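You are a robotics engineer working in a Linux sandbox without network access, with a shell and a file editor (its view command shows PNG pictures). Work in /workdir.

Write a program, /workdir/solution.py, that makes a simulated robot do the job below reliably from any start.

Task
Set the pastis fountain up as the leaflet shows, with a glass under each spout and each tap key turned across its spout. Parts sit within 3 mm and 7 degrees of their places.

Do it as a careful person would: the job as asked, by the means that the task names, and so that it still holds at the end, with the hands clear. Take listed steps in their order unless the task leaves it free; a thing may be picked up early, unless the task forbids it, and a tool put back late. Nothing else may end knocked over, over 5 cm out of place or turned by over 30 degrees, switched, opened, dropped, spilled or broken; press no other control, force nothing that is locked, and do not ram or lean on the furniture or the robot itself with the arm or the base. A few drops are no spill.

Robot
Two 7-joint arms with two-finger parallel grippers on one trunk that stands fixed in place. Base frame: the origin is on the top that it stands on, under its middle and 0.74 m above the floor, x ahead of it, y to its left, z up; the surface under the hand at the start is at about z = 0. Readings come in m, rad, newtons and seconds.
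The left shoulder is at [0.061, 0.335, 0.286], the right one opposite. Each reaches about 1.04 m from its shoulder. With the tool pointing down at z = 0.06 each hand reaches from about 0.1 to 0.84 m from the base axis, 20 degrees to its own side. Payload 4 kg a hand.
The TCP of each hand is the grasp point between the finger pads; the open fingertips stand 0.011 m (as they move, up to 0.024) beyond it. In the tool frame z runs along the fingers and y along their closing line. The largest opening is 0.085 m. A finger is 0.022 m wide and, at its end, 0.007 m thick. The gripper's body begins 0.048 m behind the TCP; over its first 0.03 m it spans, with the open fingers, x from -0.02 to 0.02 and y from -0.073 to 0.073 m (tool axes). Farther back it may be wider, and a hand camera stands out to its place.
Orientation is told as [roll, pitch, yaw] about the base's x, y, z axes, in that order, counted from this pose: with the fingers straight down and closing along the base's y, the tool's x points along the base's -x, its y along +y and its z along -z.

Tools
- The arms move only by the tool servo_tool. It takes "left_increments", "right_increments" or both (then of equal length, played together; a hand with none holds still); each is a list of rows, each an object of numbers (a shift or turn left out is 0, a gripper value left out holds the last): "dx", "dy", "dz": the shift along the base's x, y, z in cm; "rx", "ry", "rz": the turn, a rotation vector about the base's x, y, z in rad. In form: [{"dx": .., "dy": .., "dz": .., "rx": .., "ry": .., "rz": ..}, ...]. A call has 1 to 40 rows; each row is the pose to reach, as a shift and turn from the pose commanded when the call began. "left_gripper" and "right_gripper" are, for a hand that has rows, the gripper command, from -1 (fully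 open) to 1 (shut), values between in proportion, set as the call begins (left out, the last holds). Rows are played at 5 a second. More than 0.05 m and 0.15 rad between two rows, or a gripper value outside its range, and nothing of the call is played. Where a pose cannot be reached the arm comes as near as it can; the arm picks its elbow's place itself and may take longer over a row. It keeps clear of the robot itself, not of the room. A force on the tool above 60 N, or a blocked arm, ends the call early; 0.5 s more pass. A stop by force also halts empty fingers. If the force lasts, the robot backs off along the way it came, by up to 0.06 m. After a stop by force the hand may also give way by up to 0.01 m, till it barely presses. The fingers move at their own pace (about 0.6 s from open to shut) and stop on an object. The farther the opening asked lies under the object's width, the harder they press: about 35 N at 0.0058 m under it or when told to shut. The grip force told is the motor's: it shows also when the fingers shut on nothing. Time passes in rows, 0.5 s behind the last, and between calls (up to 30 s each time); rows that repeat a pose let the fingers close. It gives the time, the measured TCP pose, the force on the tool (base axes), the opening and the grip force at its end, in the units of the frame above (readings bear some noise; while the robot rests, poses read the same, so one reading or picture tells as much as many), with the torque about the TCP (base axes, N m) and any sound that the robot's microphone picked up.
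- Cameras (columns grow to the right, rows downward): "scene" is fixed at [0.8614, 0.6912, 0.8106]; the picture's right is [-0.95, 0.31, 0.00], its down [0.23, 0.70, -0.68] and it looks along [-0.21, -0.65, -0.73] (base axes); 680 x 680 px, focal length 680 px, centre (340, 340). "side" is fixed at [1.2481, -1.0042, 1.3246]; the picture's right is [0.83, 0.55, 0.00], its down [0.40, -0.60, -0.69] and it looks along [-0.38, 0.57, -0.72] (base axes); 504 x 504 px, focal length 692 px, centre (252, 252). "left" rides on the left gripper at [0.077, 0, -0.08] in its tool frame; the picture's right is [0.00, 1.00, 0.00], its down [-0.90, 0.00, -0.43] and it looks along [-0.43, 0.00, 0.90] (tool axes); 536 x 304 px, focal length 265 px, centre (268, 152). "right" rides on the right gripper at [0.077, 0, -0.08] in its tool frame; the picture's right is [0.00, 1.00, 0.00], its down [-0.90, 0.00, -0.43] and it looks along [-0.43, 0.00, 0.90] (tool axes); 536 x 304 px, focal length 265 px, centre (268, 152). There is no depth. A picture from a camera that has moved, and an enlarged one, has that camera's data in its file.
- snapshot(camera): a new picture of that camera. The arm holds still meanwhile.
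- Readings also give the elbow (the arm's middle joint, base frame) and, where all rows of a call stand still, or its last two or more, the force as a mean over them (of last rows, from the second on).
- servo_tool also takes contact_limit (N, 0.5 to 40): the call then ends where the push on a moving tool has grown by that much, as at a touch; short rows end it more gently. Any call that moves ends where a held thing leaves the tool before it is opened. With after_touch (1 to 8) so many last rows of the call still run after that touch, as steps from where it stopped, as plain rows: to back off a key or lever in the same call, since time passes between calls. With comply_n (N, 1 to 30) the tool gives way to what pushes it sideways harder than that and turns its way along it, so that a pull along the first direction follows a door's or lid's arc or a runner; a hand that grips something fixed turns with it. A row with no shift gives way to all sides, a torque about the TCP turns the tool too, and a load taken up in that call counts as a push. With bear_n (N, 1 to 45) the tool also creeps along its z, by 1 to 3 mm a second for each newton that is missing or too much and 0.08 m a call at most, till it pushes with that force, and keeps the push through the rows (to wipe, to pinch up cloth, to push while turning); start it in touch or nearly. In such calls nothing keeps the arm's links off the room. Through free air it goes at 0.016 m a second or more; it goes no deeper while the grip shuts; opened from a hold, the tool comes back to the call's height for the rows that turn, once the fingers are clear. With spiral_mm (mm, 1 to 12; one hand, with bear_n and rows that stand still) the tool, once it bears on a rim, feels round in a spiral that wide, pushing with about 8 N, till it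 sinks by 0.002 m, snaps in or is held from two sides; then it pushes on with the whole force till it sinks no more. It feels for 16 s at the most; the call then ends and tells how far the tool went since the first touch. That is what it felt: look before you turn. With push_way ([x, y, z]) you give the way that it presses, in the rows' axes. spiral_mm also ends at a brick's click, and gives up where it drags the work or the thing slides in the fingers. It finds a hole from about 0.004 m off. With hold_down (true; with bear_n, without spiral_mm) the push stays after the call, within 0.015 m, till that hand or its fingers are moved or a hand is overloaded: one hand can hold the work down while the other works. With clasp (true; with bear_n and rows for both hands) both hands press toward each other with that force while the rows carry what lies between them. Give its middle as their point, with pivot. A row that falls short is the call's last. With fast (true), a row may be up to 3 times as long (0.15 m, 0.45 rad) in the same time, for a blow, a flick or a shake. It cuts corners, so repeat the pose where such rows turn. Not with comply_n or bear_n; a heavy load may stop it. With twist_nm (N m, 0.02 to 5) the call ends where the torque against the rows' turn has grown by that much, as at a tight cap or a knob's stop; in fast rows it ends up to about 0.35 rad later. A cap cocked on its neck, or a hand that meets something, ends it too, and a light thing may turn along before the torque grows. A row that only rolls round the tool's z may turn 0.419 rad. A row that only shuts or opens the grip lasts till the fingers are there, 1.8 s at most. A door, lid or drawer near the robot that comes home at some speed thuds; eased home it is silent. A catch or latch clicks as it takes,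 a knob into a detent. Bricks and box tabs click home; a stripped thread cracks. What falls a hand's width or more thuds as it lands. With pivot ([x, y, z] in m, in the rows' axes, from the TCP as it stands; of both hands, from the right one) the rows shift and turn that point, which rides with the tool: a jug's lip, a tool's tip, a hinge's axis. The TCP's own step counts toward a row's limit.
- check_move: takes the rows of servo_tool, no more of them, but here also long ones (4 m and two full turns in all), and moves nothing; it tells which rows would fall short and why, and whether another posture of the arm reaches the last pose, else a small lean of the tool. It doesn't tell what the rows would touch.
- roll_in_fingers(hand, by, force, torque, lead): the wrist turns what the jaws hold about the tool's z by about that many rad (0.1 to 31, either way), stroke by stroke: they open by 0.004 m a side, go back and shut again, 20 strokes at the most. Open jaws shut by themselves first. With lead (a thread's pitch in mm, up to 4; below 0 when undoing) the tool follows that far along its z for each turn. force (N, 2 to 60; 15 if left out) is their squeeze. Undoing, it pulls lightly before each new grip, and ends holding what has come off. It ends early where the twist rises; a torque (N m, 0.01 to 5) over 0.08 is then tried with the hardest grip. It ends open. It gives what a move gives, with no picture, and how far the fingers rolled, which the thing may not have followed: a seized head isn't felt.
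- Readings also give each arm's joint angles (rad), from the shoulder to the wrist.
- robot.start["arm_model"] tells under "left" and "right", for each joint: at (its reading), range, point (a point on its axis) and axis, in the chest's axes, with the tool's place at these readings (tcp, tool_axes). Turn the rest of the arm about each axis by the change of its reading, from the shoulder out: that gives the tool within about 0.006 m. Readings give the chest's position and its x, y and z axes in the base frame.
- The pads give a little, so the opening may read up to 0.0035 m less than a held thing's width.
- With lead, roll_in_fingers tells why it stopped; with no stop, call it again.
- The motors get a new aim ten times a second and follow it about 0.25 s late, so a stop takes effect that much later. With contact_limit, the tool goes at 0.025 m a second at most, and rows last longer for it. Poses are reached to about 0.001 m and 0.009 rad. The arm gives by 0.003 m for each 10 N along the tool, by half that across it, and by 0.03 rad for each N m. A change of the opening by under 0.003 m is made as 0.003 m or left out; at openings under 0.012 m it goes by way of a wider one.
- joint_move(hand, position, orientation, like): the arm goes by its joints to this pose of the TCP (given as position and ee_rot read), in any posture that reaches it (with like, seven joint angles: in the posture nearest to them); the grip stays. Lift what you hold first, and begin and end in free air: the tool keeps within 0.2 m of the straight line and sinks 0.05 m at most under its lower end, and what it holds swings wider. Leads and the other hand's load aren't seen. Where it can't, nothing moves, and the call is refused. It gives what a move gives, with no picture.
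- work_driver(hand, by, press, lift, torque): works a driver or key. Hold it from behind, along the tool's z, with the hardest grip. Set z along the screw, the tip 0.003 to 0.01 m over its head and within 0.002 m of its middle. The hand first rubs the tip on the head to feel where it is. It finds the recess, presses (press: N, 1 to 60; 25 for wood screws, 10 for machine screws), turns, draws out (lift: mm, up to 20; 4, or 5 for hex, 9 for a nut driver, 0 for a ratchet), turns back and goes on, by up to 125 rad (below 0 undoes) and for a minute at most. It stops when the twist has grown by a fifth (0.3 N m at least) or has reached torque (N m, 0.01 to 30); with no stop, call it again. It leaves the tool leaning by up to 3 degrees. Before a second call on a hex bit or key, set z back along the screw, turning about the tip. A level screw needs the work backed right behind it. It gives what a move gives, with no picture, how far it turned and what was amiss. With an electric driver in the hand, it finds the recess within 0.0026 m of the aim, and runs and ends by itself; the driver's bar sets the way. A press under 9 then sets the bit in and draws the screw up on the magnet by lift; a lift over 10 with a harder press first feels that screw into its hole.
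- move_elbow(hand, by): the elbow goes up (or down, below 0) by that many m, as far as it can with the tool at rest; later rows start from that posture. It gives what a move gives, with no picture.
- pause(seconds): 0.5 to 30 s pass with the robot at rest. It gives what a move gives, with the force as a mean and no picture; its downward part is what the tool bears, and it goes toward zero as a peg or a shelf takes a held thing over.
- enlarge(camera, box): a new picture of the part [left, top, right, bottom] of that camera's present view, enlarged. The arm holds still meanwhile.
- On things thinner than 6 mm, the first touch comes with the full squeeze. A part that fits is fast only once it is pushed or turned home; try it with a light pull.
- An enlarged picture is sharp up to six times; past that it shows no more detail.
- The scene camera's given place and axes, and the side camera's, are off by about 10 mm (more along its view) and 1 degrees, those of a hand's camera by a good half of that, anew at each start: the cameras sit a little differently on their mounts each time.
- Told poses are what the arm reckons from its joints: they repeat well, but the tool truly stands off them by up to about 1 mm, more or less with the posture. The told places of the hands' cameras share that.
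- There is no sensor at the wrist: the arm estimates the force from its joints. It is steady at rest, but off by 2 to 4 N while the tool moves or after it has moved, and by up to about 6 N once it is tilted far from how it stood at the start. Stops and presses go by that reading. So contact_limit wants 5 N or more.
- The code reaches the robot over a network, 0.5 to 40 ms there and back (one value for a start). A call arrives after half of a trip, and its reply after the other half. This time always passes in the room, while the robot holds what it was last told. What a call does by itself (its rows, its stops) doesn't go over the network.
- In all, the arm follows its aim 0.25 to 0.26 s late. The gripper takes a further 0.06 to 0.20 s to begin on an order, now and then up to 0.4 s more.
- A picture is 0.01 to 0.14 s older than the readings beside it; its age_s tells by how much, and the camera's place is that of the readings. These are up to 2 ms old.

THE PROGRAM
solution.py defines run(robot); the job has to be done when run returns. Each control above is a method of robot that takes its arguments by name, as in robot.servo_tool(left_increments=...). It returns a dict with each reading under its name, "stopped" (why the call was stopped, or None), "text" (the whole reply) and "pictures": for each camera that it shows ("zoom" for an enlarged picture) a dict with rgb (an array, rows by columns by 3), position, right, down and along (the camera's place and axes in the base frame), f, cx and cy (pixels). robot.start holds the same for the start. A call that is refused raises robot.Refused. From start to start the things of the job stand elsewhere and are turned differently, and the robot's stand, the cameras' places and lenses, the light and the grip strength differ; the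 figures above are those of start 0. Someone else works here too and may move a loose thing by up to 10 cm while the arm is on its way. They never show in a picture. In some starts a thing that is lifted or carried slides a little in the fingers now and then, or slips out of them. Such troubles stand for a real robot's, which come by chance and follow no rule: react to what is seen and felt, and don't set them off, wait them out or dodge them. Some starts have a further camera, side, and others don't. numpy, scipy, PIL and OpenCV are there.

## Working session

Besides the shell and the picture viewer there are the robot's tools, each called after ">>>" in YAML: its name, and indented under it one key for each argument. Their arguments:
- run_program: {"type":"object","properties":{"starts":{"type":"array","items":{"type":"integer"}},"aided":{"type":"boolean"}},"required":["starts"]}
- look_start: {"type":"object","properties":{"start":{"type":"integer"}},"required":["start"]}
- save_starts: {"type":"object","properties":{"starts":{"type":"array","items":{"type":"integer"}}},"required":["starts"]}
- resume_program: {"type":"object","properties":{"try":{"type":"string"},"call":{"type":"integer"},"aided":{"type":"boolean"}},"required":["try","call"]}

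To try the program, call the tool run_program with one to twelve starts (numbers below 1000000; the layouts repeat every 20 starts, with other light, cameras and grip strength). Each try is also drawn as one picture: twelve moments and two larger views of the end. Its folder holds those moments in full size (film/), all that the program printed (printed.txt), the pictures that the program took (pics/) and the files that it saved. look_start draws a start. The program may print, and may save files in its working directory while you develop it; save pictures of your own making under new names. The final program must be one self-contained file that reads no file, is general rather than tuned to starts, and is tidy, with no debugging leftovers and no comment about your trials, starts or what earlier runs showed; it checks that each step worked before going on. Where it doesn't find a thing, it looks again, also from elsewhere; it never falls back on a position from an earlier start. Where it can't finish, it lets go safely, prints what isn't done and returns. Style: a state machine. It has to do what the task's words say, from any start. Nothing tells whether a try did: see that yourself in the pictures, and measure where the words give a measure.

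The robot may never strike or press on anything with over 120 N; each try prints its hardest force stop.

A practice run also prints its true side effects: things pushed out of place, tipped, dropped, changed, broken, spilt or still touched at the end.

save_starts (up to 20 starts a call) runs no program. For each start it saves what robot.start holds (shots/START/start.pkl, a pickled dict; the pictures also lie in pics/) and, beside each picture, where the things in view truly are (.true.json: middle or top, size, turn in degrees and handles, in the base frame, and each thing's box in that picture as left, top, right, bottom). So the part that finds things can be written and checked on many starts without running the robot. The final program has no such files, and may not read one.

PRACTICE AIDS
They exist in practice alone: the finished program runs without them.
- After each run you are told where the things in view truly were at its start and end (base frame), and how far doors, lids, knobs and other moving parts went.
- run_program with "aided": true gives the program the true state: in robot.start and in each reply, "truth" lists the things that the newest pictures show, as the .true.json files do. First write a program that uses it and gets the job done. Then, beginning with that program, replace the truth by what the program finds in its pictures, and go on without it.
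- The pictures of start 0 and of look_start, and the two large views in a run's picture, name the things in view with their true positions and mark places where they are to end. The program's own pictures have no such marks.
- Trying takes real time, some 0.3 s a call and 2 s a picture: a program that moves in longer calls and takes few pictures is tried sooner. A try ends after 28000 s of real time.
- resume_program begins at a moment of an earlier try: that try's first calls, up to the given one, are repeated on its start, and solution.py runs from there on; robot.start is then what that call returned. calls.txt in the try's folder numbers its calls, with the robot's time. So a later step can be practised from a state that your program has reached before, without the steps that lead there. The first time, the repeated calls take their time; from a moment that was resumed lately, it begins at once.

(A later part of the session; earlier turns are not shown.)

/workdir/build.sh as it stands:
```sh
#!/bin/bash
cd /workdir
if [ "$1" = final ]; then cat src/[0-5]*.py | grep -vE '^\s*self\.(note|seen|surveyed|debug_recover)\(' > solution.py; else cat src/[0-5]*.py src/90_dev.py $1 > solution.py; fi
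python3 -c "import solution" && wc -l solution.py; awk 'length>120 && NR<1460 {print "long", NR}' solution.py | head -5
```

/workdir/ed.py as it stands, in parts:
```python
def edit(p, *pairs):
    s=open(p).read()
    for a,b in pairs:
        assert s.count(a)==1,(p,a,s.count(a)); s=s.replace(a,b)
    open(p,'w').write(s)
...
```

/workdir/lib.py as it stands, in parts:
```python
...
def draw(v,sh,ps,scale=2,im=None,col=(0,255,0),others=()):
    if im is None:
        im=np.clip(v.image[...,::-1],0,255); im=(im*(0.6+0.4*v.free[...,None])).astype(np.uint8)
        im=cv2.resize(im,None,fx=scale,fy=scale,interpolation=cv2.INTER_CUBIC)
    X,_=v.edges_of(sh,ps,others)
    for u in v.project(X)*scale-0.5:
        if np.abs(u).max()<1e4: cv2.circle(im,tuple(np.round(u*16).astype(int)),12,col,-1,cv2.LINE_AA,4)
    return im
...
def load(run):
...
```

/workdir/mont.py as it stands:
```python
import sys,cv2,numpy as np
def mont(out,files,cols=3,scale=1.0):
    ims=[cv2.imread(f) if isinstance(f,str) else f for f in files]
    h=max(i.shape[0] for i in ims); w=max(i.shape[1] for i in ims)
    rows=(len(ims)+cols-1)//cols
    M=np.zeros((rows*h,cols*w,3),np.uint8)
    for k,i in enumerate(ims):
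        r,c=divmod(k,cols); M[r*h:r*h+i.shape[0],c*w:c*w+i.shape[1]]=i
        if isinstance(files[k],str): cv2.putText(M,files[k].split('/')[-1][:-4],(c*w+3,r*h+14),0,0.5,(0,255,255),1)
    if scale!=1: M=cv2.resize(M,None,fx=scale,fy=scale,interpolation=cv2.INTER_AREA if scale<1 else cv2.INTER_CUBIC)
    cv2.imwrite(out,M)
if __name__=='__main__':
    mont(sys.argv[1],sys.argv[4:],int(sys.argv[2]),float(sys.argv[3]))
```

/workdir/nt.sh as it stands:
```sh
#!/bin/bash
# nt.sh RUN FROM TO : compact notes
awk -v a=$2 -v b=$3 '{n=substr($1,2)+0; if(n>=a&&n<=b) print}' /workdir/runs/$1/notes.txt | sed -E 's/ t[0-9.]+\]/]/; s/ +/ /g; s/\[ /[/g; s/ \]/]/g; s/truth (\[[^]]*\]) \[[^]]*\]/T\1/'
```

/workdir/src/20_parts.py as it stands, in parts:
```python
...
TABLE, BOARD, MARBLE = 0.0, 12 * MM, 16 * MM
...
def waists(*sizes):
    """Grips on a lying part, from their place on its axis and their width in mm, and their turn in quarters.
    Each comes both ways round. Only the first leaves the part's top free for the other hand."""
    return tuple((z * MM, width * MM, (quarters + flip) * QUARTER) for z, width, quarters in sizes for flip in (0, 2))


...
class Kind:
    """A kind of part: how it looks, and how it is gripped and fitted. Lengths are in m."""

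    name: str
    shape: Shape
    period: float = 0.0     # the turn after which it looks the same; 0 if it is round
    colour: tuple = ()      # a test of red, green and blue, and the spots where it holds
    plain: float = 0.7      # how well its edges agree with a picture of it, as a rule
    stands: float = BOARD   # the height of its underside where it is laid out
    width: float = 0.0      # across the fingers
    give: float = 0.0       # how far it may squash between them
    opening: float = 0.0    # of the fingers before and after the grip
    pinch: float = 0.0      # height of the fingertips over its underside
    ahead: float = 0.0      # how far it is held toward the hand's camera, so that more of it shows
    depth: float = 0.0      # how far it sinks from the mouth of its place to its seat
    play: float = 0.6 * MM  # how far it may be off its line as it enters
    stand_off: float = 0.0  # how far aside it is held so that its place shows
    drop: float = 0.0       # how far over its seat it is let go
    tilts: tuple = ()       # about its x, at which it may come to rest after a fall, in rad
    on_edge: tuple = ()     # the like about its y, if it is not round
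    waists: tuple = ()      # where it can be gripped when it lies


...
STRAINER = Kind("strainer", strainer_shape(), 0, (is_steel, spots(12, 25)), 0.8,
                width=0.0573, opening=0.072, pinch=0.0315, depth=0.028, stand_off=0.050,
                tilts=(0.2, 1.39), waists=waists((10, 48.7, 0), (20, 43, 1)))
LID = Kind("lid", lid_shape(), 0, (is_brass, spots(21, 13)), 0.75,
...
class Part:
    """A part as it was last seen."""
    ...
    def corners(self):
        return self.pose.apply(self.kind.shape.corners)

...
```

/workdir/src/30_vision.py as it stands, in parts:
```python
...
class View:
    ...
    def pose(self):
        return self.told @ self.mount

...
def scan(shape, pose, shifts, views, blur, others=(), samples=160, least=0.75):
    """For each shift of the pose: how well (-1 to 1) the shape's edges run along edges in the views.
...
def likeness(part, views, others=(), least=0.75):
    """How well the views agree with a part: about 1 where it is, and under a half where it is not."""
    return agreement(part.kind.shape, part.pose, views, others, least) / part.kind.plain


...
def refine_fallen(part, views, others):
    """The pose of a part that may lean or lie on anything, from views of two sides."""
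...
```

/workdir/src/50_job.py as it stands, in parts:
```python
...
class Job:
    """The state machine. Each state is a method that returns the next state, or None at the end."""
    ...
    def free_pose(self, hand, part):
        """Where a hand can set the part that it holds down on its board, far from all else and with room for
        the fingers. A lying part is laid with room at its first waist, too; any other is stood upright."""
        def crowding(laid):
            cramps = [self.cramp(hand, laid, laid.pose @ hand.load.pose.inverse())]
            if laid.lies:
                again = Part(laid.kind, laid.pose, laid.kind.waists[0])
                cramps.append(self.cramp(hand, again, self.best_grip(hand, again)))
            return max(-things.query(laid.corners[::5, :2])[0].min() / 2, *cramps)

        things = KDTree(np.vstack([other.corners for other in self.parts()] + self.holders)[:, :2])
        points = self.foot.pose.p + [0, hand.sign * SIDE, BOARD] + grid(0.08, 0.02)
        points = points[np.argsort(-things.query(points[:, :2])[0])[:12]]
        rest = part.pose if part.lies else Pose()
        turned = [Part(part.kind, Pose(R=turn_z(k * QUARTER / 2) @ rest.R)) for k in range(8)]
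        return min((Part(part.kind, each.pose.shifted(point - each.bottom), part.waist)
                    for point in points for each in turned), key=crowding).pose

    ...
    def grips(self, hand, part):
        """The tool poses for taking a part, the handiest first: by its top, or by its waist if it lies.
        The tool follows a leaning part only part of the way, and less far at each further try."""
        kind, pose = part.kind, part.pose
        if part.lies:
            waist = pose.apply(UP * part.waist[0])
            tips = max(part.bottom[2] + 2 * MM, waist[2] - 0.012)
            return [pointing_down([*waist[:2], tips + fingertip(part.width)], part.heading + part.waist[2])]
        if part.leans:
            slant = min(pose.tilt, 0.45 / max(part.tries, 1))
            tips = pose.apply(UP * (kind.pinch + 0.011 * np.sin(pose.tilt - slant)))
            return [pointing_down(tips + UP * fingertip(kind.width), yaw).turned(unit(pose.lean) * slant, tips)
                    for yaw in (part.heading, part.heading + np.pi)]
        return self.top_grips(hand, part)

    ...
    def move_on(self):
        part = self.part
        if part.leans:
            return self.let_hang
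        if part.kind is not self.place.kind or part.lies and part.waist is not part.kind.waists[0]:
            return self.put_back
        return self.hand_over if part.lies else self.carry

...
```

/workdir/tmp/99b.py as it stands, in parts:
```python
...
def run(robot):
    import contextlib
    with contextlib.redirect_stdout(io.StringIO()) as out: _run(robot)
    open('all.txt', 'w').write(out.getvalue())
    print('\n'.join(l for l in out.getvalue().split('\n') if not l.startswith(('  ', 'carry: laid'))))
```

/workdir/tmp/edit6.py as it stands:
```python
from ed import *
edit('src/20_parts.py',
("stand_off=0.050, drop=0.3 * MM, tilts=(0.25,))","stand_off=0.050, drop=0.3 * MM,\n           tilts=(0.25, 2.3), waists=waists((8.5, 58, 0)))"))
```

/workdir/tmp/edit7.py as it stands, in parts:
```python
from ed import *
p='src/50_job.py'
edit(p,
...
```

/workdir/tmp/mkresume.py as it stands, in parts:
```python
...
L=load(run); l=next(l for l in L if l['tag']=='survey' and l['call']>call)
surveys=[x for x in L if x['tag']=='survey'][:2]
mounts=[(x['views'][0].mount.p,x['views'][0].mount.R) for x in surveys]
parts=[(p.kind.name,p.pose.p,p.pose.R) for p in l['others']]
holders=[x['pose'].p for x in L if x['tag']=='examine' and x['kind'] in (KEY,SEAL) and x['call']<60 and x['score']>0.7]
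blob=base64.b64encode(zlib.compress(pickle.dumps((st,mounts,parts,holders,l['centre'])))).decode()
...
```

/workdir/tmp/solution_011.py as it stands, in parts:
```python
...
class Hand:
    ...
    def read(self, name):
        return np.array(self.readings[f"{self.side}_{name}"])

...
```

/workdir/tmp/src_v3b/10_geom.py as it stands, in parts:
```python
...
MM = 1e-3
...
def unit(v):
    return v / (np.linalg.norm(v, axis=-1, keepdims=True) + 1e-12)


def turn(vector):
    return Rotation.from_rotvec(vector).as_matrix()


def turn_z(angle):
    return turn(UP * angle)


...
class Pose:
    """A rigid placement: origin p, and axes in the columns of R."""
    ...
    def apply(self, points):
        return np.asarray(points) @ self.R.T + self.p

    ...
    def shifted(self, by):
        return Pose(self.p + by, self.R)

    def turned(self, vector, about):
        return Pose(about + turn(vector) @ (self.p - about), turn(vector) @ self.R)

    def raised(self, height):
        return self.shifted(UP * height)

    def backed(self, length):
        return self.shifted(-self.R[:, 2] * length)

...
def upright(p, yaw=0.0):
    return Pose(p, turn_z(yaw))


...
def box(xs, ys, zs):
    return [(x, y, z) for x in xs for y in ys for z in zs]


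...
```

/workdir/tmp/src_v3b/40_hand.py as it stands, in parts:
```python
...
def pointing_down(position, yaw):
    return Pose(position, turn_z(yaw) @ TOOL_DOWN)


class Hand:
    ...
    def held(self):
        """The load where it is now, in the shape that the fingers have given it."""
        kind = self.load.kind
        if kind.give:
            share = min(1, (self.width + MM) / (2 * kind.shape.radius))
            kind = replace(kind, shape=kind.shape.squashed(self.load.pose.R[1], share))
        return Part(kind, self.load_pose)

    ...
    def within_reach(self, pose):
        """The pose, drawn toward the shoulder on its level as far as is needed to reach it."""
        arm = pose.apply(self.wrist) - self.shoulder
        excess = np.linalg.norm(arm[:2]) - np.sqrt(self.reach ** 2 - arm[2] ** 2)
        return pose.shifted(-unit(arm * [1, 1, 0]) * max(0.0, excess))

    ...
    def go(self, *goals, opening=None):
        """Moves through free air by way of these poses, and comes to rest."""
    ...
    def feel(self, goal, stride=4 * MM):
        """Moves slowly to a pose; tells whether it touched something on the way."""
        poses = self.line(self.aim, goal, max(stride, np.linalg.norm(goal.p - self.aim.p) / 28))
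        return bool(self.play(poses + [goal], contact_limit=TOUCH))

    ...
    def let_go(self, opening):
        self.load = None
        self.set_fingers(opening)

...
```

```bash
cd /workdir; cat > tmp/k3.py <<'E'
from lib import *
L=load('049_start132')
l=[l for l in L if l['tag']=='study' and l['call']==245][0]
V=l['views']; true=np.array([0.576,0.276,0.041]); sh=STRAINER.shape
res=[]
for tl in np.arange(1.2,2.0,0.05):
    for yaw in np.arange(0,6.28,0.05):
        p=Pose(R=turn_z(yaw)@turn([tl,0,0])); p.p=true-p.apply(sh.middle)
        res.append((likeness(Part(STRAINER,p),V),tl,yaw,p))
res.sort(key=lambda r:-r[0]); print([np.round(r[:3],2) for r in res[:5]])
p=Part(STRAINER,res[0][3]); p.pose=refine_fallen(p,V,l['others']); print(likeness(p,V,l['others']),p.middle,p.pose.tilt,p.bottom,p.heading)
cv2.imwrite('tmp/k1.png',np.hstack([draw(v,STRAINER.shape,p.pose,1) for v in V]))
E
python tmp/k3.py; sed -n '1,/^def has_colour/p' src/30_vision.py
```

```text
[array([0.35, 1.7 , 2.  ]), array([0.34, 1.65, 2.  ]), array([0.33, 1.2 , 3.85]), array([0.33, 1.6 , 2.  ]), array([0.32, 1.45, 3.65])]
0.2792789998403963 [0.5774 0.2772 0.0383] 1.7206812527766977 [0.5774 0.2772 0.0086] 0.3706683146836362


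# ---------------------------------------------------------------- seeing

class View:
    """A picture, the place of its camera, and the pixels that the hand's own load and fingers cover."""

    def __init__(self, picture, mount=None):
        axes = np.c_[picture["right"], picture["down"], picture["along"]]
        self.told = Pose(picture["position"], Rotation.from_matrix(axes).as_matrix())
        self.mount = mount or Pose()
        self.focal, self.centre = picture["f"], np.array([picture["cx"], picture["cy"]])
        self.image = cv2.GaussianBlur(picture["rgb"].astype(np.float32), (0, 0), 0.6)
        self.free = np.zeros(self.image.shape[:2], np.uint8)
        self.free[3:-3, 3:-3] = 1
        self.grains = {}

    @property
    def pose(self):
        return self.told @ self.mount

    def project(self, points):
        q = self.pose.local(points)
        return self.centre + self.focal * q[..., :2] / np.maximum(q[..., 2:], 0.005)

    def scale(self, point):
        """Pixels for each m, at that point."""
        return self.focal / max(self.pose.local(point)[2], 0.02)

    def covered(self, outlines, margin=0.5 * MM):
        """The same view, less the pixels behind each of these sets of points."""
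        view = copy.copy(self)
        view.free = self.free.copy()
        for points in outlines:
            hull = cv2.convexHull(np.round(self.project(points)).astype(np.int32))
            cv2.fillConvexPoly(view.free, hull, 0)
            cv2.polylines(view.free, [hull], True, 0, max(3, round(2 * margin * self.scale(points.mean(0)))))
        return view

    def cells(self, pixels):
        rows, cols = self.free.shape
        return np.clip(pixels[..., 1], 0, rows - 1).astype(int), np.clip(pixels[..., 0], 0, cols - 1).astype(int)

    def shows(self, points):
        return self.free[self.cells(self.project(points))] > 0

    def normals(self, points, tangents):
        along = unit(self.project(points + tangents * 1e-4) - self.project(points))
        return np.c_[-along[:, 1], along[:, 0]]

    def edges_of(self, shape, pose, others=()):
        """The edge points of a shape that should show in this view, and their normals in the picture."""
        eye = self.pose.p
        points, tangents = shape.seen_from(pose.local(eye))
        points, tangents = pose.apply(points), tangents @ pose.R.T
        keep = self.shows(points)
        for other in others:
            keep[keep] = ~other.kind.shape.hides(other.pose.local(points[keep]), other.pose.local(eye))
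        return points[keep], self.normals(points[keep], tangents[keep])

    def grain(self, blur):
        """For each pixel a complex number: its angle is twice that of the edge there, its size (0 to 1)
        tells how plain that edge is."""
        blur = round(float(np.clip(blur, 0.7, 6.0)), 1)
        if blur not in self.grains:
            gx, gy = (cv2.Sobel(self.image, cv2.CV_32F, dx, 1 - dx, scale=1 / 8) for dx in (1, 0))
            xx, yy, xy = (cv2.GaussianBlur(g.sum(-1), (0, 0), blur) for g in (gx * gx, gy * gy, gx * gy))
            self.grains[blur] = (xx - yy + 2j * xy) / (xx + yy + 3 * np.percentile(xx + yy, 30) + 4)
        return self.grains[blur]

    def edge_offsets(self, points, normals, window):
        """How many pixels along its normal the picture's edge lies from each point, and a weight for each."""
        steps = np.arange(-window - 1.5, window + 1.51, 0.5)
        sideways = np.array([-1.5, 0, 1.5])[:, None] * (normals[:, None, None, ::-1] * [1, -1])
        probes = self.project(points)[:, None, None] + steps[:, None, None] * normals[:, None, None] + sideways
        probes = (probes - 0.5).astype(np.float32).reshape(len(points), -1, 2)
        strips = cv2.remap(self.image, probes, None, cv2.INTER_LINEAR, borderMode=cv2.BORDER_REPLICATE)
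        strips = strips.reshape(len(points), len(steps), 3, 3).mean(2)
        slope = np.linalg.norm(strips[:, 2:] - strips[:, :-2], axis=-1)
        before, here, after, steps = slope[:, :-2], slope[:, 1:-1], slope[:, 2:], steps[2:-2]
        merit = here * ((here >= before) & (here > after)) * np.exp(-0.5 * (steps / (0.6 * window)) ** 2)
        best = np.arange(len(points)), merit.argmax(1)
        a, b, c = before[best], here[best], after[best]
        offsets = steps[best[1]] + 0.25 * (a - c) / np.minimum(a - 2 * b + c, -1e-6)
        return np.where(merit[best] > 2, offsets, 0), np.where(merit[best] > 2, b / (b + 12), 0)


def scan(shape, pose, shifts, views, blur, others=(), samples=160, least=0.75):
    """For each shift of the pose: how well (-1 to 1) the shape's edges run along edges in the views.
    It counts against a pose if less than the least share of its edges shows."""
    total, count = np.zeros(len(shifts)), np.zeros(len(shifts))
    for view in views:
        eye = view.pose.p
        points, tangents = shape.seen_from(pose.local(eye), samples)
        points, tangents = pose.apply(points), tangents @ pose.R.T
        open_to_view = np.ones(len(points), bool)
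        for other in others:
            open_to_view &= ~other.kind.shape.hides(other.pose.local(points), other.pose.local(eye))
        across = np.conj(view.normals(points, tangents) @ [1, 1j]) ** 2
        cells = view.cells(view.project(points + shifts[:, None]))
        seen = view.free[cells] * open_to_view
        grain = view.grain(blur * view.scale(pose.apply(shape.middle)))
        total += ((grain[cells] * across).real * seen).mean(1)
        count += seen.mean(1)
    return total / np.maximum(count, least * len(views))


def agreement(shape, pose, views, others=(), least=0.75):
    return scan(shape, pose, np.zeros((1, 3)), views, 0.0, others, 800, least)[0]


def sweep(shape, poses, shifts, views, blur, others=(), least=0.75):
    """Of these poses, each with each of the shifts, the one that agrees best with the views."""
    scores = np.array([scan(shape, pose, shifts, views, blur, others, 400, least) for pose in poses])
    which, shift = np.unravel_index(scores.argmax(), scores.shape)
    return poses[which].shifted(shifts[shift])


def fit(shape, pose, views, slack, reach=3 * MM, others=(), axes=np.eye(3)):
    """The pose that lays the shape's edges on those of the views, which are sought within a reach.
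    slack is the likely error of the given pose: three shifts along the axes and three turns about them."""
    prior, frame = pose, np.kron(np.eye(2), axes)
    stiffness = frame @ np.diag(np.asarray(slack, float) ** -2) @ frame.T
    for window in reach * np.array([1, 0.7, 0.4, 0.25, 0.15]):
        rows, gaps, weights, widths = [], [], [], []
        for view in views:
            points, normals = view.edges_of(shape, pose, others)
            if len(points):
                pixels = max(2.0, window * view.scale(pose.apply(shape.middle)))
                offsets, strengths = view.edge_offsets(points, normals, pixels)
                q = view.pose.local(points)
                push = view.focal / q[:, 2:] * np.c_[normals, -(normals * q[:, :2]).sum(1) / q[:, 2]] @ view.pose.R.T
                rows.append(np.c_[push, np.cross(points - pose.p, push)])
                gaps.append(offsets)
                weights.append(strengths)
                widths.append(np.full(len(points), pixels / 4))
        if not rows:
            break
        rows, gaps, weights, widths = (np.concatenate(column) for column in (rows, gaps, weights, widths))
        drift = np.r_[pose.p - prior.p, turn_between(prior.R, pose.R)]
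        step = np.zeros(6)
        for _ in range(10):
            trust = 0.2 * weights / (1 + ((rows @ step - gaps) / widths) ** 2)
            step = np.linalg.solve(rows.T @ (trust[:, None] * rows) + stiffness,
                                   rows.T @ (trust * gaps) - stiffness @ drift)
        pose = Pose(pose.p + step[:3], turn(step[3:]) @ pose.R)
    return pose


def solve_mount(views, poses):
    """The mount that makes the poses of the foot in these views one upright pose on the table;
    that pose; and how far the worst view is still off it."""
    seen = [view.pose.inverse() @ pose for view, pose in zip(views, poses)]

    def unpack(x):
        return Pose(x[:3], turn(x[3:6])), upright([x[6], x[7], TABLE], x[8])

    def misfit(x):
        mount, foot = unpack(x)
        errors = [x[:3] / (6 * MM), x[3:6] / 0.012]
        for view, relative in zip(views, seen):
            pose = view.told @ mount @ relative
            errors += [(pose.p - foot.p) / (0.4 * MM), turn_between(foot.R, pose.R) / 0.002]
        return np.concatenate(errors)

    first = np.r_[np.zeros(6), poses[0].p[:2], poses[0].yaw]
    mount, foot = unpack(least_squares(misfit, first, x_scale=MM, loss="soft_l1", f_scale=2).x)
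    return mount, foot, max(apart(view.told @ mount @ relative, foot) for view, relative in zip(views, seen))


def grid(half, step):
    line = np.arange(-half + step / 2, half, step)
    return np.array([(x, y, 0) for x in line for y in line])


def standing(shift, yaw=0.2, height=0.1 * MM):
    """The slack of a part that stands upright."""
    return np.array([shift, shift, height, 1e-4, 1e-4, yaw])


def has_colour(part, views):
```

View /workdir/tmp/k1.png

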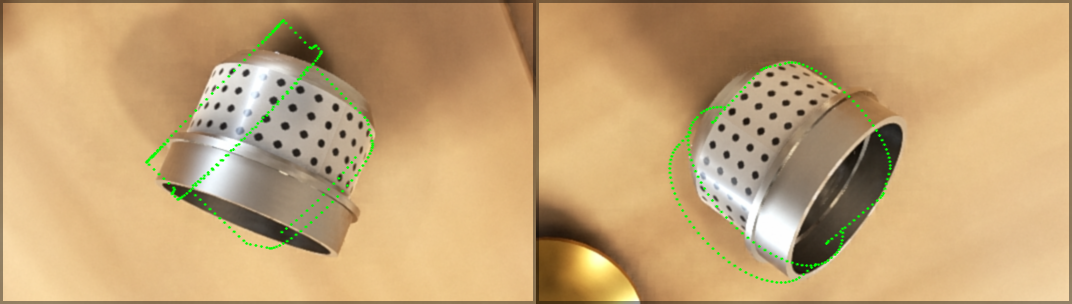

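```bash
cd /workdir; cat > tmp/k3.py <<'E'
from lib import *
L=load('049_start132')
l=[l for l in L if l['tag']=='study' and l['call']==245][0]
V=l['views']; true=np.array([0.576,0.276,0.041]); sh=STRAINER.shape
res=[]; st=np.arange(-10,11,2)*MM; S=np.array(box(st,st,st))
for tl in np.arange(0.9,2.0,0.1):
    for yaw in np.arange(3,5,0.08):
        p=Pose(R=turn_z(yaw)@turn([tl,0,0])); p.p=true-p.apply(sh.middle)
        sc=scan(sh,p,S,V,1*MM); res.append((sc.max(),tl,yaw,p.shifted(S[sc.argmax()])))
res.sort(key=lambda r:-r[0]); print([np.round(r[:3],2) for r in res[:5]])
p=Part(STRAINER,res[0][3]); p.pose=refine_fallen(p,V,l['others']); print(likeness(p,V,l['others']),p.middle,p.pose.tilt,p.bottom,p.heading)
cv2.imwrite('tmp/k1.png',np.hstack([draw(v,STRAINER.shape,p.pose,1) for v in V]))
E
python tmp/k3.py
```

```text
[array([0.73, 1.  , 3.8 ]), array([0.71, 1.  , 3.88]), array([0.68, 1.1 , 3.8 ]), array([0.67, 1.1 , 3.88]), array([0.61, 1.  , 3.72])]
1.0114961326614498 [0.5753 0.276  0.0409] 1.0246585679271383 [0.5753 0.276  0.0123] 2.259384549184711
```

View /workdir/tmp/k1.png

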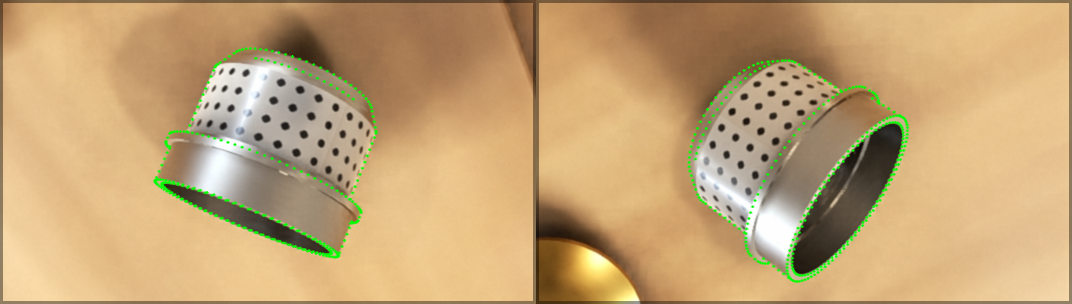

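```bash
cd /workdir; for f in runs/*/notes.txt; do awk -v f=$f '/study/ && ($5>0.8 || $6>0.8 && $4=="tap") {print f, $1, $3,$4,$5,$6, $0}' $f | grep -oE "^[^ ]+ \[[0-9]+ study [a-z]+ .* t[0-9]{2,3}\.[0-9]( |$)" | awk '{print $1,$2,$4,$5,$NF}' ; done | awk '{t=substr($NF,2)+0; if(t>20) print}' | sed 's/runs\///; s/\/notes.txt//' | awk '{print $3, $5, $1, $2}' | sort | awk '{printf "%s; ", $0} END{print ""}'
```

```text
glass t84.3 046_start129 [253; glass t84.3 047_start135 [134; glass t84.4 046_start127 [228; glass t84.4 046_start129 [152; glass t84.6 037_start111 [92; glass t84.6 047_start132 [127; glass t84.7 046_start128 [198; glass t84.9 046_start128 [166; globe t53.4 027_start9 [180; globe t53.6 028_start4 [170; globe t53.7 027_start0 [171; globe t53.8 024_start0 [173; globe t53.8 027_start4 [171; globe t54.2 027_start4 [167; globe t54.2 028_start9 [184; globe t54.4 027_start3 [190; globe t65.2 039_start120 [390; lid t132.3 042_start122 [8; lid t132.3 043_start122 [8; lid t132.3 044_start122 [8; lid t132.7 041_start122 [8; seal t20.6 021_start43 [464; seal t22.9 024_start3 [66; seal t23.0 026_start3 [109; seal t23.4 024_start3 [111; seal t24.9 024_start3 [229; seal t25.0 024_start4 [161; seal t25.1 026_start4 [112; seal t25.2 027_start3 [103; seal t26.2 028_start9 [122; seal t26.9 028_start3 [105; seal t27.1 028_start4 [105; seal t27.6 024_start4 [68; seal t27.6 027_start4 [105; seal t27.8 027_start9 [118; seal t28.8 026_start0 [107; seal t29.2 024_start0 [67; seal t30.3 027_start0 [108; seal t30.7 026_start9 [113; seal t31.3 024_start0 [137; seal t34.2 038_start114 [528; seal t36.0 038_start114 [507; stem t84.3 038_start115 [66; stem t87.3 045_start126 [66; stem t87.4 016_start35 [64; stem t87.4 038_start115 [175; stem t87.5 045_start125 [70; stem t95.4 014_start33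 [68; stem t95.4 038_start115 [109; stem t95.5 014_start34 [69; tap t103.3 022_start38 [1005; tap t103.5 014_start33 [549; tap t104.7 013_start31 [228; tap t104.8 047_start135 [442; tap t104.9 014_start33 [574; tap t105.0 022_start38 [795; tap t105.0 047_start132 [411; tap t105.6 016_start36 [913; tap t105.6 022_start38 [1433; tap t105.7 018_start43 [249; tap t107.1 018_start43 [450; tap t107.1 022_start38 [1223; tap t107.3 018_start43 [429; tap t107.3 022_start38 [587; tap t107.4 013_start30 [234; tap t107.4 022_start38 [1187; tap t107.8 022_start38 [530; tap t108.3 013_start31 [203; tap t108.4 047_start132 [555; tap t108.7 013_start30 [328; tap t109.6 013_start30 [209; tap t112.3 047_start135 [414; tap t114.3 047_start135 [597; tap t116.2 022_start38 [1300; tap t116.4 016_start36 [416; tap t116.5 022_start38 [660; tap t116.6 022_start38 [868; tap t117.0 016_start36 [872; tap t20.1 047_start132 [311; tap t20.5 047_start132 [500; tap t21.5 047_start135 [471; tap t21.9 047_start132 [475; tap t22.5 047_start132 [577; tap t25.5 047_start132 [362; tap t29.1 047_start132 [442; tap t35.5 047_start135 [405; tap t36.8 047_start132 [286; tap t43.8 047_start132 [358; tap t55.3 047_start135 [401; tap t68.1 016_start36 [484; tap t68.2 016_start35 [449; tap t68.6 016_start36 [408; tap t69.2 016_start36 [793; tap t69.5 016_start36 [500; tap t69.7 016_start36 [948; tap t70.1 022_start38 [620; tap t70.4 047_start135 [328; tap t70.6 047_start135 [516; tap t70.7 016_start36 [565; tap t70.7 016_start36 [716; tap t70.7 022_start38 [932; tap t70.8 022_start38 [1372; tap t70.9 016_start36 [660; tap t71.0 016_start36 [724; tap t71.0 016_start36 [736; tap t71.1 022_start38 [734; tap t71.4 016_start36 [968; tap t71.4 047_start132 [346; tap t71.6 016_start36 [508; tap t72.9 016_start36 [610; tap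 t73.0 016_start36 [993; tap t73.2 049_start132 [9; tap t73.7 022_start38 [1304; tap t73.7 047_start132 [539; tap t73.9 016_start36 [712; tap t74.2 016_start36 [480; tap t74.3 016_start36 [720; tap t74.6 016_start36 [428; tap t74.9 016_start36 [668; tap t75.3 016_start36 [940; tap t76.3 016_start36 [884; tap t77.0 022_start38 [872; tap t77.4 016_start36 [838; tap t78.4 016_start36 [488; tap t79.3 016_start36 [801; tap t79.4 047_start132 [407; tap t79.5 016_start36 [557; tap t79.6 016_start36 [569; tap t79.8 016_start36 [789; tap t80.0 016_start36 [821; tap t80.4 047_start135 [446; tap t80.9 016_start36 [640; tap t80.9 022_start38 [664; tap t81.0 016_start36 [648; tap t81.1 047_start135 [316; tap t81.2 016_start36 [636; tap t81.5 016_start36 [476; tap t81.9 016_start35 [453; tap t81.9 022_start38 [591; tap t82.0 016_start36 [404; tap t82.0 016_start36 [864; tap t82.1 016_start36 [436; tap t82.1 016_start36 [944; tap t82.3 047_start132 [354; tap t82.6 016_start36 [896; tap t82.6 022_start38 [1231; tap t82.6 022_start38 [1437; tap t82.6 047_start132 [559; tap t82.8 016_start36 [644; tap t82.9 016_start35 [461; tap t83.1 022_start38 [1009; tap t83.5 022_start38 [803; tap t83.6 022_start38 [820; tap t83.7 022_start38 [1074; tap t84.2 016_start36 [412; tap t84.4 047_start135 [588; tap t84.8 047_start135 [508; tap t85.2 016_start36 [876; tap t85.2 047_start132 [479; tap t85.8 047_start135 [389; tap t86.2 047_start132 [278; tap t86.5 016_start36 [868; tap t91.1 047_start135 [572; tap t92.4 047_start132 [483; tap t94.4 047_start132 [282; tap t95.8 022_start38 [965; tap t96.9 022_start38 [1183; 
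```

```bash
cd /workdir; sed -n '/^def unit/,/^def upright/p' src/10_geom.py; python - <<'E'
from ed import *
edit('src/20_parts.py',
('''                tilts=(0.2, 1.39), waists=waists((10, 48.7, 0), (20, 43, 1)))''','''                shy=-0.004, tilts=(0.2, 1.025, 1.39))'''),
('''    tilts: tuple = ()       # about''','''    shy: float = 0.011      # how much higher the fingertips are, at most, if they come at a slant to it
    tilts: tuple = ()       # about'''))
edit('src/50_job.py',
('''(kind.pinch + 0.011 * np.sin''','''(kind.pinch + kind.shy * np.sin'''),
('''        the fingers. A lying part is laid with room at its first waist, too; any other is stood upright."""
''','''        the fingers. A lying part is laid with room at its first waist, too. Any other is stood upright,
        or so nearly that it tips the rest of the way."""
'''),
('''        rest = part.pose if part.lies else Pose()
''','''        hung = pointing_down(np.zeros(3), 0.0) @ hand.load.pose
        rest = part.pose if part.lies else hung.turned(-unit(hung.lean) * min(hung.tilt, 0.6), hung.p)
'''))
E
ls -d runs/04[0-4]*; head -3 runs/044_start122/calls.txt; head -c 600 runs/044_start122/printed.txt; head -5 runs/044_start122/notes.txt | cut -c1-160
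```

```text
def unit(v):
    return v / (np.linalg.norm(v, axis=-1, keepdims=True) + 1e-12)


def turn(vector):
    return Rotation.from_rotvec(vector).as_matrix()


def turn_z(angle):
    return turn(UP * angle)


def turn_between(start, end):
    return Rotation.from_matrix(end @ start.T).as_rotvec()


def wrap(angle, period):
    return (angle + period / 2) % period - period / 2


class Pose:
    """A rigid placement: origin p, and axes in the columns of R."""

    def __init__(self, p=(0, 0, 0), R=None):
        self.p = np.array(p, float)
        self.R = np.eye(3) if R is None else np.array(R, float)

    def __matmul__(self, other):
        return Pose(self.apply(other.p), self.R @ other.R)

    def apply(self, points):
        return np.asarray(points) @ self.R.T + self.p

    def local(self, points):
        return (np.asarray(points) - self.p) @ self.R

    def inverse(self):
        return Pose(-self.p @ self.R, self.R.T)

    def shifted(self, by):
        return Pose(self.p + by, self.R)

    def turned(self, vector, about):
        return Pose(about + turn(vector) @ (self.p - about), turn(vector) @ self.R)

    def raised(self, height):
        return self.shifted(UP * height)

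    def backed(self, length):
        return self.shifted(-self.R[:, 2] * length)

    @property
    def yaw(self):
        return np.arctan2(-self.R[0, 1], self.R[1, 1])

    @property
    def tilt(self):
        return np.arccos(np.clip(self.R[2, 2], -1, 1))

    @property
    def lean(self):
        """The shortest turn from upright to this pose."""
        return unit(np.cross(UP, self.R[:, 2])) * self.tilt

    def stood_up(self):
        return self.turned(-self.lean, self.p)


def upright(p, yaw=0.0):
runs/041_start122
runs/042_start122
runs/043_start122
runs/044_start122
1 6.8 s servo_tool
2 8.8 s servo_tool
3 8.8 s enlarge
The fountain is set up.
[8 t785.5] study lid 0.99 [0.7062 0.2053 0.0275] 136.7 t132.3
[10 t798.2] approach lid lid True
[11 t798.2] examine lid 1.1 [0.706  0.2054 0.0275] 136.3 t132.3
[14 t804.5] examine lid 1.14 [0.7063 0.2051 0.0275] 136.8 t132.3
[30 t842.7] load lid 0.95 [0.5225 0.1213 0.2526] -1.2 t0.7 moved [-0.02  0.66 -1.79] [ 0.4  0.2 -0. ]
```

```bash
cd /workdir; sed -n '1,2p;232,236p;490,495p' runs/049_start132/calls.txt; wc -l runs/049_start132/calls.txt runs/044_start122/calls.txt; python - <<'E'
import pickle
T=pickle.load(open('/workdir/runs/044_start122/trace.pkl','rb')); print(len(T),T[0][2].get('t'))
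T=pickle.load(open('/workdir/runs/049_start132/trace.pkl','rb')); print([(n,x,r.get('t')) for n,x,r in T[230:237]])
E
```

```text
1 7.2 s servo_tool
2 9.9 s servo_tool
232 448.2 s servo_tool
233 448.3 s enlarge
234 449.7 s servo_tool
235 449.7 s enlarge
236 451.9 s servo_tool
490 937.3 s servo_tool
491 941.3 s servo_tool
492 942.4 s servo_tool
493 943.9 s servo_tool
494 944.6 s servo_tool
495 945.7 s servo_tool
  709 runs/049_start132/calls.txt
  514 runs/044_start122/calls.txt
 1223 total
61 744.5
[(231, 'servo_tool', 937.3), (232, 'servo_tool', 941.3), (233, 'servo_tool', 942.4), (234, 'servo_tool', 943.9), (235, 'servo_tool', 944.6), (236, 'servo_tool', 945.7), (237, 'servo_tool', 951.2)]
```

```bash
cd /workdir; cp tmp/99_resume.py tmp/99_resume_132.py; python - <<'E'
s=open('/workdir/tmp/mkresume.py').read()
s=s.replace("surveys=[x for x in L if x['tag']=='survey'][:2]","L0=load(sys.argv[4]) if len(sys.argv)>4 else L\nsurveys=[x for x in L0 if x['tag']=='survey'][:2]").replace("for x in L if x['tag']=='examine'","for x in L0 if x['tag']=='examine'")
open('/workdir/tmp/mkresume.py','w').write(s)
E
python tmp/mkresume.py 049_start132 132 234 047_start132
cat > tmp/88_lay2.py <<'E'

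MOST_SETBACKS = 8
_put_back = Job.put_back
ONCE = [1]
def put_back(s):
    hand = s.hand
    if ONCE and hand.load.kind is STRAINER and s.part.leans:
        ONCE.pop()
        hand.go(hand.aim.raised(0.02))
        now = hand.load_pose
        hand.go(hand.aim.turned(unit(now.lean) * (1.3 - now.tilt), now.apply(STRAINER.shape.middle)))
        hand.feel(hand.aim.raised(BOARD + 0.001 - hand.held.corners[:, 2].min()))
        print('LAY', s.robot.n, now.tilt)
        s.lost = hand.pose
        hand.let_go(0.085); hand.go(hand.within_reach(hand.aim.backed(0.05)))
        return s.choose
    return _put_back(s)
put_back.__name__ = 'put_back'
Job.put_back = put_back
_run = run
def run(robot):
    import contextlib
    with contextlib.redirect_stdout(io.StringIO()) as out: _run(robot)
    open('all.txt', 'w').write(out.getvalue())
    print('\n'.join(l for l in out.getvalue().split('\n') if not l.startswith(('  ', 'carry: laid'))))
E
cat tmp/99_resume.py tmp/88_lay2.py > tmp/99b.py && ./build.sh tmp/99b.py
```

```text
1762 solution.py
```

>>> resume_program:
  try: "049_start132"
  call: 493

```text
start 132: the program ran to its end; ended at 1239 s after 120 calls; force stops 0; side effects: none; picture: runs/050_start132/film.png
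truly, at the start (base frame, m): fountain foot middle [0.608, 0.056, 0.021], turned 93.0 degrees; fountain stem middle [0.69, -0.147, 0.063], turned 92.0 degrees; pastis glass middle [0.459, 0.413, 0.049], turned 93.0 degrees; pastis glass middle [0.696, -0.325, 0.049], turned 92.0 degrees; pastis glass middle [0.693, -0.235, 0.049], turned 92.0 degrees; pastis glass middle [0.549, 0.417, 0.049], turned 93.0 degrees; tap crown middle [0.548, -0.19, 0.035], turned 92.0 degrees; tap key middle [0.668, 0.427, 0.033], turned 93.0 degrees; tap key middle [0.613, -0.323, 0.033], turned 92.0 degrees; tap key middle [0.553, -0.325, 0.033], turned 92.0 degrees; tap key middle [0.641, 0.366, 0.033], turned 93.0 degrees; red seal middle [0.483, -0.318, 0.025], turned 92.0 degrees; glass globe middle [0.49, 0.279, 0.067], turned 93.0 degrees; ice strainer middle [0.603, 0.249, 0.033], turned 93.0 degrees; fountain lid middle [0.679, 0.297, 0.03], turned 93.0 degrees; fountain leaflet middle [0.283, -0.157, 0.133], turned 80.0 degrees
truly, at the end (base frame, m): fountain foot middle [0.608, 0.056, 0.021], turned 93.0 degrees; fountain stem middle [0.609, 0.056, 0.071], turned 93.0 degrees; pastis glass middle [0.662, 0.116, 0.053], turned 92.0 degrees; pastis glass middle [0.555, -0.003, 0.053], turned 93.0 degrees; pastis glass middle [0.669, 0.003, 0.053], turned 92.0 degrees; pastis glass middle [0.549, 0.11, 0.053], turned 72.0 degrees; tap crown middle [0.609, 0.056, 0.131], turned 94.0 degrees; tap key middle [0.648, 0.101, 0.135], turned 137.0 degrees; tap key middle [0.653, 0.016, 0.135], turned 47.0 degrees; tap key middle [0.569, 0.011, 0.135], turned 139.0 degrees; tap key middle [0.563, 0.096, 0.135], turned -132.0 degrees; red seal middle [0.608, 0.056, 0.136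], turned 92.0 degrees; glass globe middle [0.609, 0.055, 0.193], turned 93.0 degrees; ice strainer middle [0.609, 0.055, 0.241], turned 69.0 degrees; fountain lid middle [0.609, 0.055, 0.271], turned 93.0 degrees; dark fountain parts board middle [0.568, 0.328, 0.015], turned 93.0 degrees
LAY 23 0.6449370527264752
descend: the strainer is not where it was
The fountain is set up.
```

```bash
cd /workdir; ./nt.sh 050_start132 0 200 | cut -c1-150 | head -40; cp tmp/99_resume.py tmp/99_resume_132b.py; python tmp/mkresume.py 041_start122 122 0 2>&1 | tail -1; ls -d runs/039* runs/040* 2>/dev/null; sed -n '450,456p' runs/044_start122/calls.txt
```

```text
[9] study strainer 1.08 [0.5897 0.265 0.03] -151.6 t58.6
[11] approach strainer strainer True
[12] examine strainer 1.04 [0.5896 0.2655 0.0299] -151.6 t58.6
[15] examine strainer 1.11 [0.5898 0.2657 0.0299] -151.6 t58.6
[20] hang strainer 1.06 [0.59 0.2652 0.0642] -151.0 t37.0
[34] study strainer 0.91 [0.5845 0.2594 0.0348] -145.7 t79.4
[36] approach strainer strainer True
[37] examine strainer 0.91 [0.5842 0.2596 0.0348] -145.7 t79.4
[40] examine strainer 1.01 [0.5841 0.26 0.0348] -145.7 t79.4
[45] hang strainer 0.72 [0.5861 0.2577 0.0689] -144.9 t45.7
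[52] approach strainer strainer True
[53] examine strainer 0.53 [0.5258 0.2709 0.0161] 89.8 t11.3
[53] recover at [0.5437 0.2762 0.1154] 0.0727 0.2
[62] study strainer 1.12 [0.5285 0.2723 0.0119] 0.0 t0.0
[63] approach strainer strainer True
[64] examine strainer 1.16 [0.5285 0.2724 0.0119] 0.0 t0.0
[67] examine strainer 1.15 [0.5283 0.2722 0.0119] 0.0 t0.0
[71] load strainer 1.1 [0.5279 0.2725 0.0119] -0.1 t0.3 moved [-1.19 0.07 -0.29] [-0.2 0.3 0.]
[75] sight globe 1.12 [0.6084 0.0556 0.1378] 3.3 t0.0 moved [0.25 0.3 -0.02] [-0. 0. -0.]
[77] load strainer 1.07 [0.6083 0.0561 0.2626] -0.1 t0.1 moved [0.28 0.49 -0.51] [0.3 -0.1 0.]
[79] load strainer 1.08 [0.6087 0.0561 0.2502] -0.1 t0.1 moved [0.04 0.05 -0.03] [0. -0. 0.]
[80] insert [0.7183 0.1272 -0.3745]
[83] check strainer 1.1 [0.6086 0.0557 0.2194] 3.3 t0.1 moved [0.23 0.16 -0.39] [0. 0.1 -0.]
[84] approach lid lid True
[85] examine lid 1.15 [0.679 0.2978 0.012] 0.0 t0.0
[88] examine lid 1.09 [0.679 0.2978 0.012] 0.0 t0.0
[92] load lid 1.08 [0.6781 0.2984 0.0119] -0.1 t0.2 moved [-0.77 0.52 0.03] [-0.2 0. 0.]
[96] sight strainer 1.08 [0.6087 0.0558 0.2198] 3.3 t0.0 moved [0.08 0.27 -0.03] [-0. 0. -0.]
[98] load lid 1.01 [0.6081 0.0545 0.2766] -0.0 t0.4 moved [-0.18 -0.83 0.57] [0.4 -0.4 0.]
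[100] load lid 0.99 [0.6085 0.0556 0.2627] 0.0 t0.1 moved [0.07 0.13 -0.14] [0.2 0.1 -0.]
[101] insert [0.0379 -0.9067 0.6914]
[104] check lid 1.12 [0.6082 0.0547 0.2532] 3.3 t0.5 moved [-0.43 -1.12 0.45] [0.5 -0.1 -0.]
[106] check glass 1.22 [0.6618 0.1157 0.0163] 2.9 t0.1 moved [-0.22 0.68 0.32] [-0.1 -0.1 0.1]
[107] check glass 1.15 [0.5488 0.1097 0.0161] 2.9 t0.2 moved [-0.21 0.33 0.09] [-0.2 -0.1 0.]
[108] check crown 0.88 [0.6083 0.0558 0.1078] 3.6 t0.1 moved [-0.7 0.1 -0.19] [-0.1 -0.1 0.8]
[109] check tap key 1.19 [0.6478 0.101 0.1159] 136.8 t0.4 moved [-0.17 0.12 0.01] [-0.4 0.1 -1.8]
[110] check tap key 1.28 [0.5634 0.0949 0.1159] -131.7 t1.4 moved [0.14 -0.66 -0.01] [-1.1 -0.9 -0.3]
[111] check lid 1.21 [0.6088 0.0543 0.2535] 3.3 t0.7 moved [0.17 -1.54 0.74] [0.6 0.3 -0.]
[114] check glass 1.26 [0.5551 -0.0035 0.0162] 2.9 t0.1 moved [0.49 0.16 0.23] [-0.1 -0. 0.]
[115] check glass 1.17 [0.6688 0.0023 0.0165] 2.9 t0.1 moved [1.11 0.26 0.54] [0.1 -0.1 0.]
runs/039_start118
runs/039_start119
runs/039_start120
runs/039_start121
runs/039_start122
450 735.5 s enlarge
451 736.7 s servo_tool
452 740.0 s servo_tool
453 741.0 s servo_tool
454 744.5 s servo_tool
455 744.6 s enlarge
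456 748.9 s servo_tool
```

```bash
cd /workdir; python tmp/mkresume.py 039_start122 122 453 && (echo "MOST_SETBACKS = 8"; cat tmp/99_resume.py) > tmp/99b.py && ./build.sh tmp/99b.py
```

```text
1738 solution.py
```

>>> resume_program:
  try: "039_start122"
  call: 453

```text
start 122: the program ran to its end; ended at 928 s after 91 calls; force stops 0; side effects: none; picture: runs/051_start122/film.png
truly, at the start (base frame, m): fountain foot middle [0.575, 0.05, 0.021], turned 90.0 degrees; fountain stem middle [0.693, -0.154, 0.063], turned 89.0 degrees; pastis glass middle [0.449, 0.428, 0.049], turned 87.0 degrees; pastis glass middle [0.691, -0.332, 0.049], turned 89.0 degrees; pastis glass middle [0.692, -0.242, 0.049], turned 89.0 degrees; pastis glass middle [0.539, 0.423, 0.049], turned 87.0 degrees; tap crown middle [0.55, -0.19, 0.035], turned 89.0 degrees; tap key middle [0.659, 0.422, 0.033], turned 87.0 degrees; tap key middle [0.608, -0.326, 0.033], turned 89.0 degrees; tap key middle [0.548, -0.325, 0.033], turned 89.0 degrees; tap key middle [0.626, 0.363, 0.033], turned 87.0 degrees; red seal middle [0.478, -0.314, 0.025], turned 89.0 degrees; glass globe middle [0.467, 0.292, 0.067], turned 87.0 degrees; ice strainer middle [0.577, 0.251, 0.033], turned 87.0 degrees; fountain lid middle [0.657, 0.291, 0.03], turned 87.0 degrees; fountain leaflet middle [0.282, -0.124, 0.133], turned 94.0 degrees
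truly, at the end (base frame, m): fountain foot middle [0.575, 0.05, 0.021], turned 90.0 degrees; fountain stem middle [0.575, 0.05, 0.071], turned 90.0 degrees; pastis glass middle [0.632, 0.106, 0.053], turned 47.0 degrees; pastis glass middle [0.519, -0.006, 0.053], turned 89.0 degrees; pastis glass middle [0.632, -0.007, 0.053], turned 90.0 degrees; pastis glass middle [0.519, 0.106, 0.053], turned 110.0 degrees; tap crown middle [0.575, 0.05, 0.131], turned 90.0 degrees; tap key middle [0.533, 0.092, 0.135], turned 45.0 degrees; tap key middle [0.617, 0.008, 0.135], turned 45.0 degrees; tap key middle [0.533, 0.008, 0.135], turned 136.0 degrees; tap key middle [0.617, 0.093, 0.135], turned 135.0 degrees; red seal middle [0.575, 0.05, 0.136], turned 85.0 degrees; glass globe middle [0.575, 0.05, 0.193], turned 87.0 degrees; ice strainer middle [0.575, 0.05, 0.241], turned 84.0 degrees; fountain lid middle [0.575, 0.049, 0.271], turned -64.0 degrees; dark fountain parts board middle [0.549, 0.333, 0.015], turned 87.0 degrees
The fountain is set up.
```

```bash
cd /workdir; ./nt.sh 051_start122 0 70 | cut -c1-150 | head -20; ./build.sh final; python -m pyflakes solution.py 2>/dev/null; awk 'length>120' solution.py; grep -n -E "self\.(note|seen|surveyed|debug)" solution.py; python -c "import solution"; cp solution.py tmp/final_v4.py; rm -rf tmp/src_v4; cp -r src tmp/src_v4
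```

```text
[8] study lid 0.99 [0.7061 0.2053 0.0275] 136.8 t132.5
[10] approach lid lid True
[11] examine lid 1.09 [0.706 0.2053 0.0275] 136.5 t132.5
[14] examine lid 1.12 [0.7057 0.2055 0.0275] 139.6 t132.5
[30] load lid 0.94 [0.5233 0.1234 0.2556] -0.9 t6.1 moved [0.76 2.05 -0.44] [5. -3.1 -0.]
[42] check glass 1.27 [0.6314 0.107 0.0156] 0.1 t0.2 moved [0.82 -0.49 -0.36] [-0.2 -0.1 -0.]
[43] check glass 1.21 [0.518 0.105 0.0156] 0.0 t1.1 moved [0.58 -2.21 -0.4] [-1.1 -0.3 -0.1]
[44] check crown 0.82 [0.5742 0.0509 0.1075] 0.5 t0.1 moved [-1.07 -0.15 -0.45] [-0. 0.1 0.4]
[45] check tap key 1.15 [0.6165 0.0942 0.1159] 135.5 t0.4 moved [0.35 0.33 0.] [-0.1 -0.3 -0.]
[46] check tap key 1.19 [0.5325 0.0918 0.1159] -134.7 t1.6 moved [1.17 -1.32 -0.] [-1. -1.2 -0.2]
[49] check glass 1.25 [0.5194 -0.0059 0.0164] 0.0 t0.2 moved [1.77 0.04 0.46] [0.2 -0.1 -0.1]
[50] check glass 1.19 [0.6327 -0.007 0.0165] -0.0 t0.2 moved [1.85 -1.38 0.51] [0.1 -0.2 -0.2]
[51] check crown 0.91 [0.5755 0.0504 0.1078] 0.3 t0.0 moved [0.29 -0.63 -0.15] [-0. -0. 0.1]
[52] check tap key 1.16 [0.5341 0.0091 0.1159] -44.4 t1.3 moved [0.82 1.37 0.] [1.1 -0.8 0.3]
[53] check tap key 1.16 [0.6184 0.0079 0.1159] 44.3 t1.0 moved [0.28 -0.2 0.01] [-0.3 -0.9 -1.]
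[55] approach lid lid True
[56] examine lid 1.2 [0.4032 0.1317 -0.] 88.8 t0.0
[59] examine lid 1.19 [0.4031 0.1321 -0.] 88.8 t0.0
[63] load lid 1.16 [0.4019 0.1325 -0.0001] 89.0 t0.7 moved [-1.48 0.54 0.04] [-0.4 -0.3 -0.]
[67] sight strainer 0.96 [0.5743 0.0505 0.2198] 0.4 t0.0 moved [0.23 0.28 -0.02] [-0. 0. 0.]
1651 solution.py
```

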